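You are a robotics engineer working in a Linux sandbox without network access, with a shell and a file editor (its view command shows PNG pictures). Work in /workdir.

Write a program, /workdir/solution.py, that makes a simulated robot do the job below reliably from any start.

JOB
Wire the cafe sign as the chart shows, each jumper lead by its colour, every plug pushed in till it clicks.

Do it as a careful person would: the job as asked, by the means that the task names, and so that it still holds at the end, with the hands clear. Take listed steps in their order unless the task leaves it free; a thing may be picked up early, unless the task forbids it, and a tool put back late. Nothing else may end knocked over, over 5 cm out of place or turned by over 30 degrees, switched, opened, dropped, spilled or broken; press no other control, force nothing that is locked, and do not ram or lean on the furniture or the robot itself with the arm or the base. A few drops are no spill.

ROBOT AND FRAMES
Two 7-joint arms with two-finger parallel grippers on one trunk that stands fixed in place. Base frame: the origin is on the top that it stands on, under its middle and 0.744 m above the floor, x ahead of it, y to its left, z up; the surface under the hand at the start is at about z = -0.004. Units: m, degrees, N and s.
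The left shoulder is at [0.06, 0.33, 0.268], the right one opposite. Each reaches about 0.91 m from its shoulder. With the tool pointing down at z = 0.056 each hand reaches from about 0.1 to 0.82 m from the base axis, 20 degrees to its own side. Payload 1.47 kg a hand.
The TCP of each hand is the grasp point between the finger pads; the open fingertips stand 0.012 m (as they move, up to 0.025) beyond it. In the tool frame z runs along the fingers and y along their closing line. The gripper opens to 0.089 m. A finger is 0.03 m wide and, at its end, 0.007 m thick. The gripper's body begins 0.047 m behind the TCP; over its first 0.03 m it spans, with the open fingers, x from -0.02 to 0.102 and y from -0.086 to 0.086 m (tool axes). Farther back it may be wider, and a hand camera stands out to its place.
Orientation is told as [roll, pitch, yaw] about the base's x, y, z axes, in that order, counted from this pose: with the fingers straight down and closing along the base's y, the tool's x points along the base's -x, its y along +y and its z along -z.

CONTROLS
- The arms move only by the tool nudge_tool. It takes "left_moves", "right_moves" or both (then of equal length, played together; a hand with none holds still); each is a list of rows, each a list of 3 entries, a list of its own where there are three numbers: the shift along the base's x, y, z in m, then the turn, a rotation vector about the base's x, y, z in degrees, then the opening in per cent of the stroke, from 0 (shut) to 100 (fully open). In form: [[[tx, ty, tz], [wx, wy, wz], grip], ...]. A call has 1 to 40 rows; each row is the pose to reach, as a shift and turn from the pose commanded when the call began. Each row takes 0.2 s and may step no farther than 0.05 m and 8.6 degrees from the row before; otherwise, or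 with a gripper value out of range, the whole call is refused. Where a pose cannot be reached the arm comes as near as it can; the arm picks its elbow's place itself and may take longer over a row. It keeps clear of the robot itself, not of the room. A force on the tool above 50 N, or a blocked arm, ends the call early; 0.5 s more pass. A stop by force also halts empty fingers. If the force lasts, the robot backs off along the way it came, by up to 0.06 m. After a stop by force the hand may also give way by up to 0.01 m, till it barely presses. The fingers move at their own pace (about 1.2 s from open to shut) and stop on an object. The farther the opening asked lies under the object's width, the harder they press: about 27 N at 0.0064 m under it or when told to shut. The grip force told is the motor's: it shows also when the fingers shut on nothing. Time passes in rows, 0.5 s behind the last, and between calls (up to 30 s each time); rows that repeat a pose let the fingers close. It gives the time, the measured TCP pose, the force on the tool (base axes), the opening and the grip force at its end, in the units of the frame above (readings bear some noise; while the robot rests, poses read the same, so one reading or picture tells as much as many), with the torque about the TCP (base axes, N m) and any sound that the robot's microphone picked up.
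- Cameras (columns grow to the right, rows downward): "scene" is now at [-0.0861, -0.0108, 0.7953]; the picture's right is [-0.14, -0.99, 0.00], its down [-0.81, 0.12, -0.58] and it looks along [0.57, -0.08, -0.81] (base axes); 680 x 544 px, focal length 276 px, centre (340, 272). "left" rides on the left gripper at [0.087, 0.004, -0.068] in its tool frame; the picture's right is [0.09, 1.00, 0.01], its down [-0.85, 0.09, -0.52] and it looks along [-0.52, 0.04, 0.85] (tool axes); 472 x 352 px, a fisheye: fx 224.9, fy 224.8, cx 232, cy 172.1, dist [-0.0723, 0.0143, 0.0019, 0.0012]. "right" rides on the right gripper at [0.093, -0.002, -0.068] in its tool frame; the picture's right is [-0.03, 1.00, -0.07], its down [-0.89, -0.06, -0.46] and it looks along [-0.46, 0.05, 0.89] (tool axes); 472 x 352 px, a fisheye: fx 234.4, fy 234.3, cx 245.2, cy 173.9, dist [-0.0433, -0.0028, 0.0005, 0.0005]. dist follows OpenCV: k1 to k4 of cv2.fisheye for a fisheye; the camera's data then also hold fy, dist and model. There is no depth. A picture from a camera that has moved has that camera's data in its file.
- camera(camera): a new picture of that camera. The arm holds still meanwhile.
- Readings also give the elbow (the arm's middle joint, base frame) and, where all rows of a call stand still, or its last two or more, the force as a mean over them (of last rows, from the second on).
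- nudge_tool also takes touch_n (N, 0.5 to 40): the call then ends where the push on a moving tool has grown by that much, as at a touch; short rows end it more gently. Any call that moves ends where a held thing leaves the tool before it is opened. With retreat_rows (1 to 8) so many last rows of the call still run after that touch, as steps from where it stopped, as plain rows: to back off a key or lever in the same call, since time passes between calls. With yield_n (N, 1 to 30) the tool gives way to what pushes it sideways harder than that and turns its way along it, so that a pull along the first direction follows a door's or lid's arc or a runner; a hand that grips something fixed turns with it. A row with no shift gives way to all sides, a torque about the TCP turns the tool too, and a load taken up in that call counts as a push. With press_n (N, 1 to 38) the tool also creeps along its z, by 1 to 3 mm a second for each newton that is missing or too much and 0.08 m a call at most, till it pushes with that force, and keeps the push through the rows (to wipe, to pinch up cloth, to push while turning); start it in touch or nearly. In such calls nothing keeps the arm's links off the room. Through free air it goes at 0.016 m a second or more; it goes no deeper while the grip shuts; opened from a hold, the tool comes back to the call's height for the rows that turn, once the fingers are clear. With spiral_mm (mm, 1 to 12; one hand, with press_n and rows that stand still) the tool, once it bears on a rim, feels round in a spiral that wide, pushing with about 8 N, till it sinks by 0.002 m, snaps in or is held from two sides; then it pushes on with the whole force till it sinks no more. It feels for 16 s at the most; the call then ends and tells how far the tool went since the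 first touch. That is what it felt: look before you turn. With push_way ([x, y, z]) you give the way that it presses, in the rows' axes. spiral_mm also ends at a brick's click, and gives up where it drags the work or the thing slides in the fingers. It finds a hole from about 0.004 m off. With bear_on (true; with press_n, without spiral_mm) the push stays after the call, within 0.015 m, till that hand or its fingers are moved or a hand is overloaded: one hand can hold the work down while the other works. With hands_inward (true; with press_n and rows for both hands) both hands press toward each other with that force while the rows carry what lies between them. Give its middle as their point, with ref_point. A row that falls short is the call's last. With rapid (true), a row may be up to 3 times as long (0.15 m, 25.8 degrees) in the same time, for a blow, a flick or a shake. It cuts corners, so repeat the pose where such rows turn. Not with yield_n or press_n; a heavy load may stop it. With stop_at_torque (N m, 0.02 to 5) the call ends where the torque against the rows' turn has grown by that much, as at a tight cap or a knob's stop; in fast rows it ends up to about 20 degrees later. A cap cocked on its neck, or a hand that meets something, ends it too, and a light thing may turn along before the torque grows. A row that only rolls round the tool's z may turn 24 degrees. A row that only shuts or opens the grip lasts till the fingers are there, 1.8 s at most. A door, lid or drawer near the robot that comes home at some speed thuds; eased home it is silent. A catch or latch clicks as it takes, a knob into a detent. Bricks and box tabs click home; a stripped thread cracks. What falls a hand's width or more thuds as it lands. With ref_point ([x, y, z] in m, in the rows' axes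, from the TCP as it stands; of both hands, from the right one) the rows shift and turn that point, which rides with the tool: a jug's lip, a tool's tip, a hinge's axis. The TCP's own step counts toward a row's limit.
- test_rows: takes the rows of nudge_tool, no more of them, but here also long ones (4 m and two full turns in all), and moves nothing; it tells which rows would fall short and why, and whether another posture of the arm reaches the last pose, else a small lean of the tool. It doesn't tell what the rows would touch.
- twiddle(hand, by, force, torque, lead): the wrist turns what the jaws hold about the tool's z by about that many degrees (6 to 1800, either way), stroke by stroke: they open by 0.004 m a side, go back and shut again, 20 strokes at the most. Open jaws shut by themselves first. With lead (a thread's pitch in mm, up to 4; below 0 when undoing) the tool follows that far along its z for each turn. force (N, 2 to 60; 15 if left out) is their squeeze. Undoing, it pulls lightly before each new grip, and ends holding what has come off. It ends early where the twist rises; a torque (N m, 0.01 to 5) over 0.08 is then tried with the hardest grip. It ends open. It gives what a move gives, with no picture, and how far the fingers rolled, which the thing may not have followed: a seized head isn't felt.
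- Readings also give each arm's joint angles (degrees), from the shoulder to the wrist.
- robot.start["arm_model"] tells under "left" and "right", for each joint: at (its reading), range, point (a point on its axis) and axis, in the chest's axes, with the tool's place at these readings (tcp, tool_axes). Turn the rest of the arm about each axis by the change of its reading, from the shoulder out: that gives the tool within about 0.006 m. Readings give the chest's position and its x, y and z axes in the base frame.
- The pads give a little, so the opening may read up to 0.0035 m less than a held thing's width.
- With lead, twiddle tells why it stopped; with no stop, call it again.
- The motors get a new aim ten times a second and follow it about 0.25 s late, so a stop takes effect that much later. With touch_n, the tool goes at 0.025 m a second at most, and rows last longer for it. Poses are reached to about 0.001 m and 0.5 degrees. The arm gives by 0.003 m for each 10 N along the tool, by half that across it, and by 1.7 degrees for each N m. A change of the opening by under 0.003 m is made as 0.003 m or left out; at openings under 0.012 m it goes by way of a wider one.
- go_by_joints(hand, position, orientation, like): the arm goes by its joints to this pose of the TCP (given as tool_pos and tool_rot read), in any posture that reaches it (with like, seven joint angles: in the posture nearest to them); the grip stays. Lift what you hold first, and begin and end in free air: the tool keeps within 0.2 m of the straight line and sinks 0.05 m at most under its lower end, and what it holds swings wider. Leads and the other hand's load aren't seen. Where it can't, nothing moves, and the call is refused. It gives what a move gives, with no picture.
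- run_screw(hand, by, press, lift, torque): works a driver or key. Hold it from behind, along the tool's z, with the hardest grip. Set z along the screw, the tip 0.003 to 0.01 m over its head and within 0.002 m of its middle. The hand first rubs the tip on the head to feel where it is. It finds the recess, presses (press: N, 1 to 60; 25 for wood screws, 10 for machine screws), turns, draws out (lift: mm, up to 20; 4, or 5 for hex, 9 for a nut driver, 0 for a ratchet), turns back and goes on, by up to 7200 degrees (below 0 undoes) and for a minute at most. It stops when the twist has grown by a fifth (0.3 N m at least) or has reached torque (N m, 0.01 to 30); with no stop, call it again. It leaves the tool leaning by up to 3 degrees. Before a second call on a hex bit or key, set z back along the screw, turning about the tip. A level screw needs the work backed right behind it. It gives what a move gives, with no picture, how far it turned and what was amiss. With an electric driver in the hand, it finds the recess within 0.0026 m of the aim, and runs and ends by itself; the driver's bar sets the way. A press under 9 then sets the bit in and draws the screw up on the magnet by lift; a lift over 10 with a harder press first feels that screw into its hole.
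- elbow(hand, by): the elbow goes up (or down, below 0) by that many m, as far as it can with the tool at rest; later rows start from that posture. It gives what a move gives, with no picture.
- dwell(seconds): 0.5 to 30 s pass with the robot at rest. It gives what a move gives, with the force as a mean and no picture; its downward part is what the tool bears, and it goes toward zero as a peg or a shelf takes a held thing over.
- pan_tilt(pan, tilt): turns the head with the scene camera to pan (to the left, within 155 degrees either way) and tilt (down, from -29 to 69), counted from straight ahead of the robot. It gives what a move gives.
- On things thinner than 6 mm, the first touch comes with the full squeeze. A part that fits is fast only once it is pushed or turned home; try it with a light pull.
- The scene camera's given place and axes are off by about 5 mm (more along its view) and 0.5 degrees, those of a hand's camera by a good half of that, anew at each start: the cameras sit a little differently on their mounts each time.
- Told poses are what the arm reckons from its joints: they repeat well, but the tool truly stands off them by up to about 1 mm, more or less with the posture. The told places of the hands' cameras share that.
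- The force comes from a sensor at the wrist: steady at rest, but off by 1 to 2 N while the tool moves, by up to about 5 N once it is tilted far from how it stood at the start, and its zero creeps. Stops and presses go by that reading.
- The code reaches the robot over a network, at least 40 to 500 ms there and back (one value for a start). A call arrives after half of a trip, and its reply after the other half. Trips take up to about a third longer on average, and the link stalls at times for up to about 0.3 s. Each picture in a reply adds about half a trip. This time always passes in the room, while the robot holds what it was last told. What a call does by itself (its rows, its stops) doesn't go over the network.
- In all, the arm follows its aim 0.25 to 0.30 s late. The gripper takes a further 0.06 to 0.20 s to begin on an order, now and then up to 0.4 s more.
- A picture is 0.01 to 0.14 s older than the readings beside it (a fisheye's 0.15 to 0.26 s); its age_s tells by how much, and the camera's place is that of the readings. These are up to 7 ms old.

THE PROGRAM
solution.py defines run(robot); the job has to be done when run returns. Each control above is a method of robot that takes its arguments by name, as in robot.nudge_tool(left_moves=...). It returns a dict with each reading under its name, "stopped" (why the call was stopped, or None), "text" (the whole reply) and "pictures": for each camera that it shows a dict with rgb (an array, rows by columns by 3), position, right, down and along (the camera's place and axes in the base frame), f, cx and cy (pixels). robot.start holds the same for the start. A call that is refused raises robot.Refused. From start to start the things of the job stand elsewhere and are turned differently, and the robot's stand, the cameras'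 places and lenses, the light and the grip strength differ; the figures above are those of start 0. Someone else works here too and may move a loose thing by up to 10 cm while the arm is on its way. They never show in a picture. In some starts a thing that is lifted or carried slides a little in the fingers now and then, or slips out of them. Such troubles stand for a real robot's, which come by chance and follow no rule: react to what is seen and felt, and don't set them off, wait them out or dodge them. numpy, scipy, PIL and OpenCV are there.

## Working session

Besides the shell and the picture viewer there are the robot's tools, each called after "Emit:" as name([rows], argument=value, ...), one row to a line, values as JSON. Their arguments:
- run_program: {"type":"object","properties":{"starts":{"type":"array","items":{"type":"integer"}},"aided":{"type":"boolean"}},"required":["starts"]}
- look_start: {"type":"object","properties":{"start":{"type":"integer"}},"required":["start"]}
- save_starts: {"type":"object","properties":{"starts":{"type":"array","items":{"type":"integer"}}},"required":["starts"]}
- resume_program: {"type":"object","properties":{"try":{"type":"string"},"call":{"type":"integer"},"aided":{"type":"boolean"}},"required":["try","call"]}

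Start 0 reads:
t: 0.0
left_tool_pos: [0.4595, 0.0519, 0.3571]
left_tool_rot: [0.0, 0.0, 0.0]
left_contact_force: [0.0, 0.0, 0.0]
left_ft_torque: [0.0, 0.0, 0.0]
left_opening: 0.0888
left_grasp_force: 0.1
left_joint angles: [25.6, 2.1, 9.5, 93.4, -0.3, 84.6, -144.9]
left_elbow: [0.112, 0.2949, 0.5591]
right_tool_pos: [0.4108, -0.3411, 0.3097]
right_tool_rot: [-0.1, -0.1, 0.0]
right_contact_force: [0.0, 0.0, 0.0]
right_ft_torque: [0.0, 0.0, 0.0]
right_opening: 0.0888
right_grasp_force: 0.0
right_joint angles: [68.7, -46.3, -48.8, 125.4, -33.1, 89.3, -149.2]
right_elbow: [0.029, -0.52, 0.4949]
chest position: [-0.0, 0.0, 0.268]
chest axes: [[1.0, 0.0003, 0.0], [-0.0003, 1.0, 0.0], [0.0, 0.0, 1.0]]
head pan, tilt: [-8.3, 54.5]
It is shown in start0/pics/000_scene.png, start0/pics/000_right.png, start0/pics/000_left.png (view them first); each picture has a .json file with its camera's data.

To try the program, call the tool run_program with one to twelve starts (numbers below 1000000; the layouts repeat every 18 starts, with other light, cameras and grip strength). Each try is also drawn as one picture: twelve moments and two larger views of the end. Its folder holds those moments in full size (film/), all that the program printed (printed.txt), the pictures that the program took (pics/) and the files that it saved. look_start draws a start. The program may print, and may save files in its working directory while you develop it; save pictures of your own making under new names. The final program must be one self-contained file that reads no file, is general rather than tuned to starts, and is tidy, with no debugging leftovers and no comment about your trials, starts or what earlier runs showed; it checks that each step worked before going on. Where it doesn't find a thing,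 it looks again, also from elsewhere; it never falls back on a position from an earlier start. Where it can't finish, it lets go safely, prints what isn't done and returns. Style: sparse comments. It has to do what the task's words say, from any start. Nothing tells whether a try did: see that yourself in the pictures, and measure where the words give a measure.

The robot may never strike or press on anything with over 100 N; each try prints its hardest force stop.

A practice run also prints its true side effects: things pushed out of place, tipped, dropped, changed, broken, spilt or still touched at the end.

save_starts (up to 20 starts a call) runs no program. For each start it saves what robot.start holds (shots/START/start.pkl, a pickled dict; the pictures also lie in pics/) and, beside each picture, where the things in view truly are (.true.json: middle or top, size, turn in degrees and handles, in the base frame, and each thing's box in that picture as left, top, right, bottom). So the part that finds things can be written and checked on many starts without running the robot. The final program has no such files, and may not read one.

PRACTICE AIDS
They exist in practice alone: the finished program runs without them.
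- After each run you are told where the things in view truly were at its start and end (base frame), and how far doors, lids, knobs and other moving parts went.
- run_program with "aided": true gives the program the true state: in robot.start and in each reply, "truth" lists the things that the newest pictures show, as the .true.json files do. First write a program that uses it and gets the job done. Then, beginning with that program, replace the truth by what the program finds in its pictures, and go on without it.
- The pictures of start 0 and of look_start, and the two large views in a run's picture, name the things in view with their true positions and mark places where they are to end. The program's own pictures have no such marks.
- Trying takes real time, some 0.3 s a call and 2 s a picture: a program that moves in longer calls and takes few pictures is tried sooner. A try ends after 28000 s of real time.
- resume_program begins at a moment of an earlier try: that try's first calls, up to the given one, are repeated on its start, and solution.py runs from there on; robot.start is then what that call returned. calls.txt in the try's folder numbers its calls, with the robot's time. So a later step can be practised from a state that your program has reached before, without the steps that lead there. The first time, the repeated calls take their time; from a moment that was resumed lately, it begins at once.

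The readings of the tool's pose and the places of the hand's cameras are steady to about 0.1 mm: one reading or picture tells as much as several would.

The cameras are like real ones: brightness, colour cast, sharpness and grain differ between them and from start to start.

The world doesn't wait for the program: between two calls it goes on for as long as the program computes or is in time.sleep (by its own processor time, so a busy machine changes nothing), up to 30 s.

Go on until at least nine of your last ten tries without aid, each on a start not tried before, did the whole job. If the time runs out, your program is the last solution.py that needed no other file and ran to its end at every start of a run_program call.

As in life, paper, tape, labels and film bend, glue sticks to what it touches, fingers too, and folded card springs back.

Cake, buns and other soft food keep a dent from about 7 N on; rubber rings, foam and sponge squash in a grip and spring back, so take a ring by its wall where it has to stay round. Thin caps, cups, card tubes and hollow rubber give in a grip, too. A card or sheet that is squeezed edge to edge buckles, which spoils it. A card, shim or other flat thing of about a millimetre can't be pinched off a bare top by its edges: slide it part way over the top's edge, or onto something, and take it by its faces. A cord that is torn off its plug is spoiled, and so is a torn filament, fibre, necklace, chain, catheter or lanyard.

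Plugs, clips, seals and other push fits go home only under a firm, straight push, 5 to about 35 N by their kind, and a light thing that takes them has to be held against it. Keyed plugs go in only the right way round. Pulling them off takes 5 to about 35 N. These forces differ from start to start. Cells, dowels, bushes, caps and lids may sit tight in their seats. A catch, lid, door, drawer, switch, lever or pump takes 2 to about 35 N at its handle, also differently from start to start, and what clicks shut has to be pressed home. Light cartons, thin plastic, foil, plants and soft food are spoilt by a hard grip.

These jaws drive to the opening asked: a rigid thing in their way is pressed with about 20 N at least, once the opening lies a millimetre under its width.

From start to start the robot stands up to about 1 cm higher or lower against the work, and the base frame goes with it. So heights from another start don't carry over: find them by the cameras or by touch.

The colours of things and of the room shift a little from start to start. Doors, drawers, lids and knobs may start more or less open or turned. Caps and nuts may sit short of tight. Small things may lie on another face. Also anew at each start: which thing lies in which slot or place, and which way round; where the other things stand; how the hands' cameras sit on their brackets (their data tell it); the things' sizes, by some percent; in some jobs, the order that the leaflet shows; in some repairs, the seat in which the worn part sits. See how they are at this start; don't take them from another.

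```bash
cd /workdir && ls -laR . | head -50 && cat start0/pics/*.json; nproc; free -g; python3 -c "import cv2, scipy, numpy; print(cv2.__version__, scipy.__version__, numpy.__version__)"
```

```text
.:
total 16
drwxr-xr-x  4 agent agent 4096 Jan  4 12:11 .
drwxr-xr-x 22 root  root  4096 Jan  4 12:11 ..
drwxr-xr-x  2 agent agent 4096 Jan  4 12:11 pics
drwxr-xr-x  3 agent agent 4096 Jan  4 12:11 start0

./pics:
total 8
drwxr-xr-x 2 agent agent 4096 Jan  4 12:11 .
drwxr-xr-x 4 agent agent 4096 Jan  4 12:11 ..

./start0:
total 12
drwxr-xr-x 3 agent agent 4096 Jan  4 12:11 .
drwxr-xr-x 4 agent agent 4096 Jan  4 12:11 ..
drwxr-xr-x 2 agent agent 4096 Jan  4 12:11 pics

./start0/pics:
total 1020
drwxr-xr-x 2 agent agent   4096 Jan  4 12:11 .
drwxr-xr-x 3 agent agent   4096 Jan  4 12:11 ..
-rw-r--r-- 1 agent agent    274 Jan  1  1970 000_left.json
-rw-r--r-- 1 agent agent 247107 Jan  1  1970 000_left.png
-rw-r--r-- 1 agent agent    276 Jan  1  1970 000_right.json
-rw-r--r-- 1 agent agent 269501 Jan  1  1970 000_right.png
-rw-r--r-- 1 agent agent    199 Jan  1  1970 000_scene.json
-rw-r--r-- 1 agent agent 503550 Jan  1  1970 000_scene.png
{"position": [0.3721, 0.0549, 0.4248], "right": [-0.0911, 0.9958, -0.013], "down": [0.8468, 0.0843, 0.5252], "along": [0.5241, 0.0368, -0.8509], "f": 224.9, "cx": 232.0, "cy": 172.1, "fy": 224.8, "dist": [-0.0723, 0.0143, 0.0019, 0.0012], "model": "fisheye", "age_s": 0.228}{"position": [0.3177, -0.3426, 0.3771], "right": [0.0315, 0.9969, 0.0725], "down": [0.8861, -0.0614, 0.4594], "along": [0.4624, 0.0497, -0.8852], "f": 234.4, "cx": 245.2, "cy": 173.9, "fy": 234.3, "dist": [-0.0433, -0.0028, 0.0005, 0.0005], "model": "fisheye", "age_s": 0.186}{"position": [-0.0861, -0.0108, 0.7953], "right": [-0.144, -0.9896, 0.0], "down": [-0.8055, 0.1172, -0.5809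], "along": [0.5749, -0.0837, -0.814], "f": 276.2, "cx": 340.0, "cy": 272.0, "age_s": 0.032}2
               total        used        free      shared  buff/cache   available
Mem:               3           0           3           0           0           3
Swap:              0           0           0
4.12.0 1.16.1 2.3.5
```

View /workdir/start0/pics/000_scene.png

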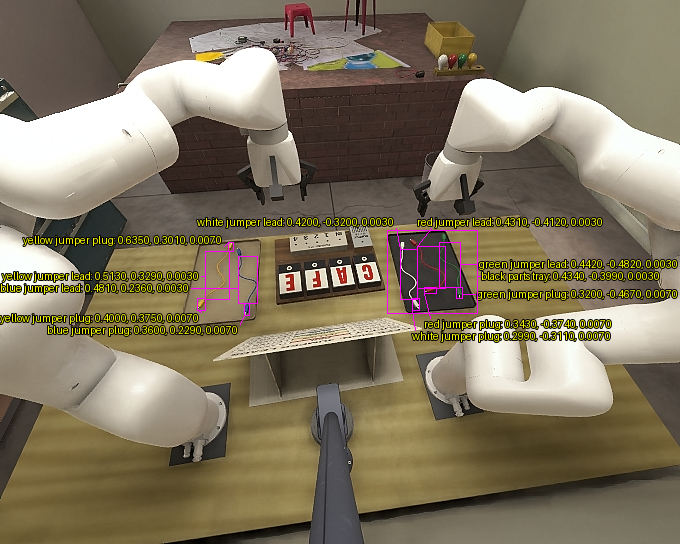

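View /workdir/start0/pics/000_right.png

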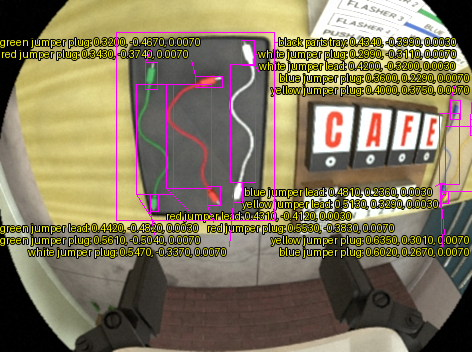

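View /workdir/start0/pics/000_left.png

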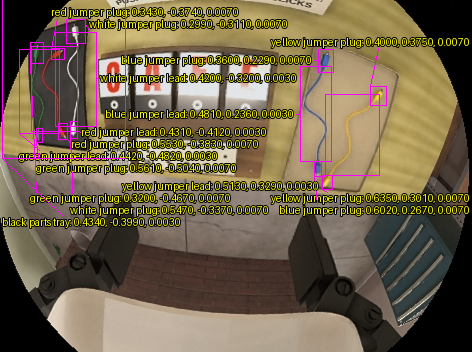

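Emit:
save_starts(starts=[0,1,2,3,4,5,6,7,8,9,10,11,12,13,14,15,16,17])

```text
shots/0: start.pkl, pics/000_scene.true.json, pics/000_right.true.json, pics/000_left.true.json
shots/1: start.pkl, pics/000_scene.true.json, pics/000_right.true.json, pics/000_left.true.json
shots/2: start.pkl, pics/000_scene.true.json, pics/000_right.true.json, pics/000_left.true.json
shots/3: start.pkl, pics/000_scene.true.json, pics/000_right.true.json, pics/000_left.true.json
shots/4: start.pkl, pics/000_scene.true.json, pics/000_right.true.json, pics/000_left.true.json
shots/5: start.pkl, pics/000_scene.true.json, pics/000_right.true.json, pics/000_left.true.json
shots/6: start.pkl, pics/000_scene.true.json, pics/000_right.true.json, pics/000_left.true.json
shots/7: start.pkl, pics/000_scene.true.json, pics/000_right.true.json, pics/000_left.true.json
shots/8: start.pkl, pics/000_scene.true.json, pics/000_right.true.json, pics/000_left.true.json
shots/9: start.pkl, pics/000_scene.true.json, pics/000_right.true.json, pics/000_left.true.json
shots/10: start.pkl, pics/000_scene.true.json, pics/000_right.true.json, pics/000_left.true.json
shots/11: start.pkl, pics/000_scene.true.json, pics/000_right.true.json, pics/000_left.true.json
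shots/12: start.pkl, pics/000_scene.true.json, pics/000_right.true.json, pics/000_left.true.json
shots/13: start.pkl, pics/000_scene.true.json, pics/000_right.true.json, pics/000_left.true.json
shots/14: start.pkl, pics/000_scene.true.json, pics/000_right.true.json, pics/000_left.true.json
shots/15: start.pkl, pics/000_scene.true.json, pics/000_right.true.json, pics/000_left.true.json
shots/16: start.pkl, pics/000_scene.true.json, pics/000_right.true.json, pics/000_left.true.json
shots/17: start.pkl, pics/000_scene.true.json, pics/000_right.true.json, pics/000_left.true.json
```

```bash
cd /workdir && ls shots/0 shots/0/pics && cat shots/0/pics/000_scene.true.json; echo; cat shots/0/pics/000_right.true.json; python3 -c "
import pickle
d=pickle.load(open('shots/0/start.pkl','rb'))
for k,v in d.items():
    if k!='pictures': print(k,repr(v))
print({k:{a:(b if a!='rgb' else b.shape) for a,b in v.items()} for k,v in d['pictures'].items()})
"
```

```text
shots/0:
pics
start.pkl

shots/0/pics:
000_left.json
000_left.png
000_left.true.json
000_right.json
000_right.png
000_right.true.json
000_scene.json
000_scene.png
000_scene.true.json
{"time_s": 0.0, "things": [{"name": "red jumper lead", "centre": [0.431, -0.412, 0.003], "corners": [[0.535, -0.39, 0.006], [0.535, -0.39, 0.006], [0.347, -0.393, 0.007], [0.37, -0.433, 0.003]], "top_z": 0.007, "box": [417, 246, 445, 288]}, {"name": "red jumper plug", "centre": [0.553, -0.383, 0.007], "size": [0.012, 0.012, 0.042], "yaw": 114.0, "tilt": 90, "foot_top_z": [0.0, 0.013]}, {"name": "red jumper plug", "centre": [0.343, -0.374, 0.007], "size": [0.012, 0.012, 0.042], "yaw": 13.0, "tilt": 89, "foot_top_z": [0.0, 0.013], "box": [424, 287, 436, 293]}, {"name": "yellow jumper lead", "centre": [0.513, 0.329, 0.003], "corners": [[0.616, 0.306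, 0.006], [0.417, 0.366, 0.006], [0.417, 0.366, 0.006], [0.616, 0.306, 0.006]], "top_z": 0.007, "box": [205, 251, 229, 299]}, {"name": "yellow jumper plug", "centre": [0.635, 0.301, 0.007], "size": [0.012, 0.012, 0.042], "yaw": 74.0, "tilt": 90, "foot_top_z": [0.0, 0.013], "box": [228, 242, 233, 251]}, {"name": "yellow jumper plug", "centre": [0.4, 0.375, 0.007], "size": [0.012, 0.012, 0.042], "yaw": 62.0, "tilt": 90, "foot_top_z": [0.0, 0.013], "box": [197, 298, 205, 310]}, {"name": "green jumper lead", "centre": [0.442, -0.482, 0.003], "corners": [[0.543, -0.498, 0.006], [0.543, -0.498, 0.006], [0.339, -0.472, 0.006], [0.339, -0.472, 0.006]], "top_z": 0.007, "box": [439, 242, 460, 287]}, {"name": "green jumper plug", "centre": [0.561, -0.504, 0.007], "size": [0.012, 0.012, 0.042], "yaw": 71.0, "tilt": 90, "foot_top_z": [0.0, 0.013]}, {"name": "green jumper plug", "centre": [0.32, -0.467, 0.007], "size": [0.012, 0.012, 0.042], "yaw": 74.0, "tilt": 90, "foot_top_z": [0.0, 0.013], "box": [456, 287, 462, 298]}, {"name": "blue jumper lead", "centre": [0.481, 0.236, 0.003], "corners": [[0.584, 0.262, 0.006], [0.584, 0.262, 0.006], [0.379, 0.226, 0.006], [0.379, 0.226, 0.006]], "top_z": 0.007, "box": [238, 256, 257, 303]}, {"name": "blue jumper plug", "centre": [0.602, 0.267, 0.007], "size": [0.012, 0.012, 0.042], "yaw": 104.0, "tilt": 90, "foot_top_z": [0.0, 0.013]}, {"name": "blue jumper plug", "centre": [0.36, 0.229, 0.007], "size": [0.012, 0.012, 0.042], "yaw": 83.0, "tilt": 90, "foot_top_z": [0.0, 0.013], "box": [244, 303, 249, 315]}, {"name": "white jumper lead", "centre": [0.42, -0.32, 0.003], "corners": [[0.528, -0.332, 0.006], [0.528, -0.332, 0.006], [0.317, -0.306, 0.006], [0.317, -0.306, 0.006]], "top_z": 0.007, "box": [400, 249, 417, 299]}, {"name": "white jumper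 plug", "centre": [0.547, -0.337, 0.007], "size": [0.012, 0.012, 0.042], "yaw": 74.0, "tilt": 90, "foot_top_z": [0.0, 0.013]}, {"name": "white jumper plug", "centre": [0.299, -0.311, 0.007], "size": [0.012, 0.012, 0.042], "yaw": 105.0, "tilt": 90, "foot_top_z": [0.0, 0.013], "box": [412, 298, 419, 310]}, {"name": "black parts tray", "centre": [0.434, -0.399, 0.003], "size": [0.23, 0.335, 0.014], "yaw": 87.0, "tilt": 0, "foot_top_z": [-0.004, 0.01], "box": [387, 230, 477, 313]}]}
{"time_s": 0.0, "things": [{"name": "red jumper lead", "centre": [0.431, -0.412, 0.003], "corners": [[0.535, -0.39, 0.006], [0.535, -0.39, 0.006], [0.347, -0.393, 0.007], [0.37, -0.433, 0.003]], "top_z": 0.007, "box": [166, 84, 211, 188]}, {"name": "red jumper plug", "centre": [0.553, -0.383, 0.007], "size": [0.012, 0.012, 0.042], "yaw": 114.0, "tilt": 90, "foot_top_z": [0.0, 0.013], "box": [207, 186, 220, 205]}, {"name": "red jumper plug", "centre": [0.343, -0.374, 0.007], "size": [0.012, 0.012, 0.042], "yaw": 13.0, "tilt": 89, "foot_top_z": [0.0, 0.013], "box": [195, 76, 222, 87]}, {"name": "yellow jumper lead", "centre": [0.513, 0.329, 0.003], "corners": [[0.616, 0.306, 0.006], [0.417, 0.366, 0.006], [0.417, 0.366, 0.006], [0.616, 0.306, 0.006]], "top_z": 0.007, "box": [445, 126, 474, 191]}, {"name": "yellow jumper plug", "centre": [0.635, 0.301, 0.007], "size": [0.012, 0.012, 0.042], "yaw": 74.0, "tilt": 90, "foot_top_z": [0.0, 0.013], "box": [441, 191, 448, 203]}, {"name": "yellow jumper plug", "centre": [0.4, 0.375, 0.007], "size": [0.012, 0.012, 0.042], "yaw": 62.0, "tilt": 90, "foot_top_z": [0.0, 0.013], "box": [470, 119, 478, 135]}, {"name": "green jumper lead", "centre": [0.442, -0.482, 0.003], "corners": [[0.543, -0.498, 0.006], [0.543, -0.498, 0.006], [0.339, -0.472, 0.006], [0.339, -0.472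, 0.006]], "top_z": 0.007, "box": [136, 84, 173, 194]}, {"name": "green jumper plug", "centre": [0.561, -0.504, 0.007], "size": [0.012, 0.012, 0.042], "yaw": 71.0, "tilt": 90, "foot_top_z": [0.0, 0.013], "box": [150, 194, 158, 211]}, {"name": "green jumper plug", "centre": [0.32, -0.467, 0.007], "size": [0.012, 0.012, 0.042], "yaw": 74.0, "tilt": 90, "foot_top_z": [0.0, 0.013], "box": [145, 62, 157, 89]}, {"name": "blue jumper lead", "centre": [0.481, 0.236, 0.003], "corners": [[0.584, 0.262, 0.006], [0.584, 0.262, 0.006], [0.379, 0.226, 0.006], [0.379, 0.226, 0.006]], "top_z": 0.007, "box": [439, 113, 459, 184]}, {"name": "blue jumper plug", "centre": [0.602, 0.267, 0.007], "size": [0.012, 0.012, 0.042], "yaw": 104.0, "tilt": 90, "foot_top_z": [0.0, 0.013], "box": [440, 183, 445, 195]}, {"name": "blue jumper plug", "centre": [0.36, 0.229, 0.007], "size": [0.012, 0.012, 0.042], "yaw": 83.0, "tilt": 90, "foot_top_z": [0.0, 0.013], "box": [450, 100, 460, 119]}, {"name": "white jumper lead", "centre": [0.42, -0.32, 0.003], "corners": [[0.528, -0.332, 0.006], [0.528, -0.332, 0.006], [0.317, -0.306, 0.006], [0.317, -0.306, 0.006]], "top_z": 0.007, "box": [230, 64, 255, 182]}, {"name": "white jumper plug", "centre": [0.547, -0.337, 0.007], "size": [0.012, 0.012, 0.042], "yaw": 74.0, "tilt": 90, "foot_top_z": [0.0, 0.013], "box": [233, 182, 242, 202]}, {"name": "white jumper plug", "centre": [0.299, -0.311, 0.007], "size": [0.012, 0.012, 0.042], "yaw": 105.0, "tilt": 90, "foot_top_z": [0.0, 0.013], "box": [241, 40, 254, 65]}, {"name": "black parts tray", "centre": [0.434, -0.399, 0.003], "size": [0.23, 0.335, 0.014], "yaw": 87.0, "tilt": 0, "foot_top_z": [-0.004, 0.01], "box": [116, 32, 274, 220]}]}stopped None
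text 't: 0.0\nleft_tool_pos: [0.4595, 0.0519, 0.3571]\nleft_tool_rot: [0.0, 0.0, 0.0]\nleft_contact_force: [0.0, 0.0, 0.0]\nleft_ft_torque: [0.0, 0.0, 0.0]\nleft_opening: 0.0888\nleft_grasp_force: 0.1\nleft_joint angles: [25.6, 2.1, 9.5, 93.4, -0.3, 84.6, -144.9]\nleft_elbow: [0.112, 0.2949, 0.5591]\nright_tool_pos: [0.4108, -0.3411, 0.3097]\nright_tool_rot: [-0.1, -0.1, 0.0]\nright_contact_force: [0.0, 0.0, 0.0]\nright_ft_torque: [0.0, 0.0, 0.0]\nright_opening: 0.0888\nright_grasp_force: 0.0\nright_joint angles: [68.7, -46.3, -48.8, 125.4, -33.1, 89.3, -149.2]\nright_elbow: [0.029, -0.52, 0.4949]\nchest position: [-0.0, 0.0, 0.268]\nchest axes: [[1.0, 0.0003, 0.0], [-0.0003, 1.0, 0.0], [0.0, 0.0, 1.0]]\nhead pan, tilt: [-8.3, 54.5]'
t 0.0
left_tool_pos [0.4595, 0.0519, 0.3571]
left_tool_rot [0.0, 0.0, 0.0]
left_contact_force [0.0, 0.0, 0.0]
left_ft_torque [0.0, 0.0, 0.0]
left_opening 0.0888
left_grasp_force 0.1
left_joint angles [25.6, 2.1, 9.5, 93.4, -0.3, 84.6, -144.9]
left_elbow [0.112, 0.2949, 0.5591]
right_tool_pos [0.4108, -0.3411, 0.3097]
right_tool_rot [-0.1, -0.1, 0.0]
right_contact_force [0.0, 0.0, 0.0]
right_ft_torque [0.0, 0.0, 0.0]
right_opening 0.0888
right_grasp_force 0.0
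right_joint angles [68.7, -46.3, -48.8, 125.4, -33.1, 89.3, -149.2]
right_elbow [0.029, -0.52, 0.4949]
chest position [-0.0, 0.0, 0.268]
chest axes [[1.0, 0.0003, 0.0], [-0.0003, 1.0, 0.0], [0.0, 0.0, 1.0]]
head pan, tilt [-8.3, 54.5]
arm_model {'left': {'at': [25.59, 2.06, 9.49, 93.35, -0.33, 84.64, -144.89], 'range': [[-175.0, 175.0], [-116.0, 118.0], [-175.0, 175.0], [-3.0, 181.0], [-175.0, 175.0], [-95.0, 178.0], [-175.0, 175.0]], 'point': [[0.06, 0.33, 0.0], [0.06, 0.33, 0.0], [0.0695, 0.3254, 0.2928], [0.1124, 0.2953, 0.291], [0.3976, 0.0954, 0.336], [0.3976, 0.0954, 0.336], [0.4598, 0.0517, 0.239]], 'axis': [[0.0, 0.0, -1.0], [0.4319, 0.9019, 0.0], [-0.0325, 0.0155, -0.9994], [0.5746, 0.8184, -0.0059], [-0.8145, 0.5725, 0.0939], [0.5751, 0.8181, -0.0002], [0.0004, -0.0001, 1.0]], 'slides': [False, False, False, False, False, False, False], 'tcp': [0.4597, 0.0517, 0.0892], 'tool_axes': [[-1.0, -0.0001, 0.0004], [-0.0001, 1.0, 0.0001], [-0.0004, 0.0001, -1.0]]}, 'right': {'at': [68.69, -46.34, -48.84, 125.37, -33.13, 89.27, -149.17], 'range': [[-175.0, 175.0], [-116.0, 118.0], [-175.0, 175.0], [-3.0, 181.0], [-175.0, 175.0], [-95.0, 178.0], [-175.0, 175.0]], 'point': [[0.06, -0.33, 0.0], [0.06, -0.33, 0.0], [-0.017, -0.5275, 0.2023], [0.0285, -0.5196, 0.2273], [0.3448, -0.38, 0.2884], [0.3448, -0.38, 0.2884], [0.4103, -0.3412, 0.1915]], 'axis': [[0.0, 0.0, 1.0], [-0.9316, 0.3634, 0.0], [-0.2629, -0.674, 0.6904], [-0.4243, 0.7234, 0.5447], [0.8587, 0.5123, -0.0114], [-0.5123, 0.8588, -0.0022], [0.0022, -0.0012, -1.0]], 'slides': [False, False, False, False, False, False, False], 'tcp': [0.4107, -0.3414, 0.0417], 'tool_axes': [[-1.0, 0.0002, -0.0022], [0.0002, 1.0, -0.0012], [0.0022, -0.0012, -1.0]]}}
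{'scene': {'position': array([-0.0861, -0.0108,  0.7953]), 'right': array([-0.144 , -0.9896,  0.    ]), 'down': array([-0.8055,  0.1172, -0.5809]), 'along': array([ 0.5749, -0.0837, -0.814 ]), 'f': 276.2, 'cx': 340.0, 'cy': 272.0, 'age_s': 0.032, 'rgb': (544, 680, 3)}, 'right': {'position': array([ 0.3177, -0.3426,  0.3771]), 'right': array([0.0315, 0.9969, 0.0725]), 'down': array([ 0.8861, -0.0614,  0.4594]), 'along': array([ 0.4624,  0.0497, -0.8852]), 'f': 234.4, 'cx': 245.2, 'cy': 173.9, 'fy': 234.3, 'dist': array([-0.0433, -0.0028,  0.0005,  0.0005]), 'model': 'fisheye', 'age_s': 0.186, 'rgb': (352, 472, 3)}, 'left': {'position': array([0.3721, 0.0549, 0.4248]), 'right': array([-0.0911,  0.9958, -0.013 ]), 'down': array([0.8468, 0.0843, 0.5252]), 'along': array([ 0.5241,  0.0368, -0.8509]), 'f': 224.9, 'cx': 232.0, 'cy': 172.1, 'fy': 224.8, 'dist': array([-0.0723,  0.0143,  0.0019,  0.0012]), 'model': 'fisheye', 'age_s': 0.228, 'rgb': (352, 472, 3)}}
```

```bash
cd /workdir && mkdir -p tmp && cat > tmp/mont.py <<'E'
import sys, cv2, numpy as np
def mont(ims, cols):
    h=max(i.shape[0] for i in ims); w=max(i.shape[1] for i in ims)
    rows=(len(ims)+cols-1)//cols
    o=np.zeros((rows*h,cols*w,3),np.uint8)
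    for k,i in enumerate(ims):
        o[k//cols*h:k//cols*h+i.shape[0],k%cols*w:k%cols*w+i.shape[1]]=i
    return o
if __name__=='__main__':
    out,cols,sc=sys.argv[1],int(sys.argv[2]),float(sys.argv[3])
    ims=[]
    for f in sys.argv[4:]:
        i=cv2.imread(f); i=cv2.resize(i,None,fx=sc,fy=sc,interpolation=cv2.INTER_CUBIC if sc>1 else cv2.INTER_AREA)
        cv2.putText(i,f[-26:],(3,12),0,0.4,(0,255,255),1)
        ims.append(i)
    cv2.imwrite(out,mont(ims,cols))
E
python3 - <<'E'
import sys; sys.path.insert(0,'tmp')
from mont import *
for b in range(2):
    ims=[]
    for s in range(9*b,9*b+9):
        i=cv2.imread(f'shots/{s}/pics/000_scene.png')[150:450,120:560]
        i=cv2.resize(i,None,fx=1.4,fy=1.4,interpolation=cv2.INTER_CUBIC)
        cv2.putText(i,str(s),(3,20),0,0.7,(0,255,255),2)
        ims.append(i)
    cv2.imwrite(f'tmp/sc{b}.png',mont(ims,3))
E
```

```text
(no output)
```

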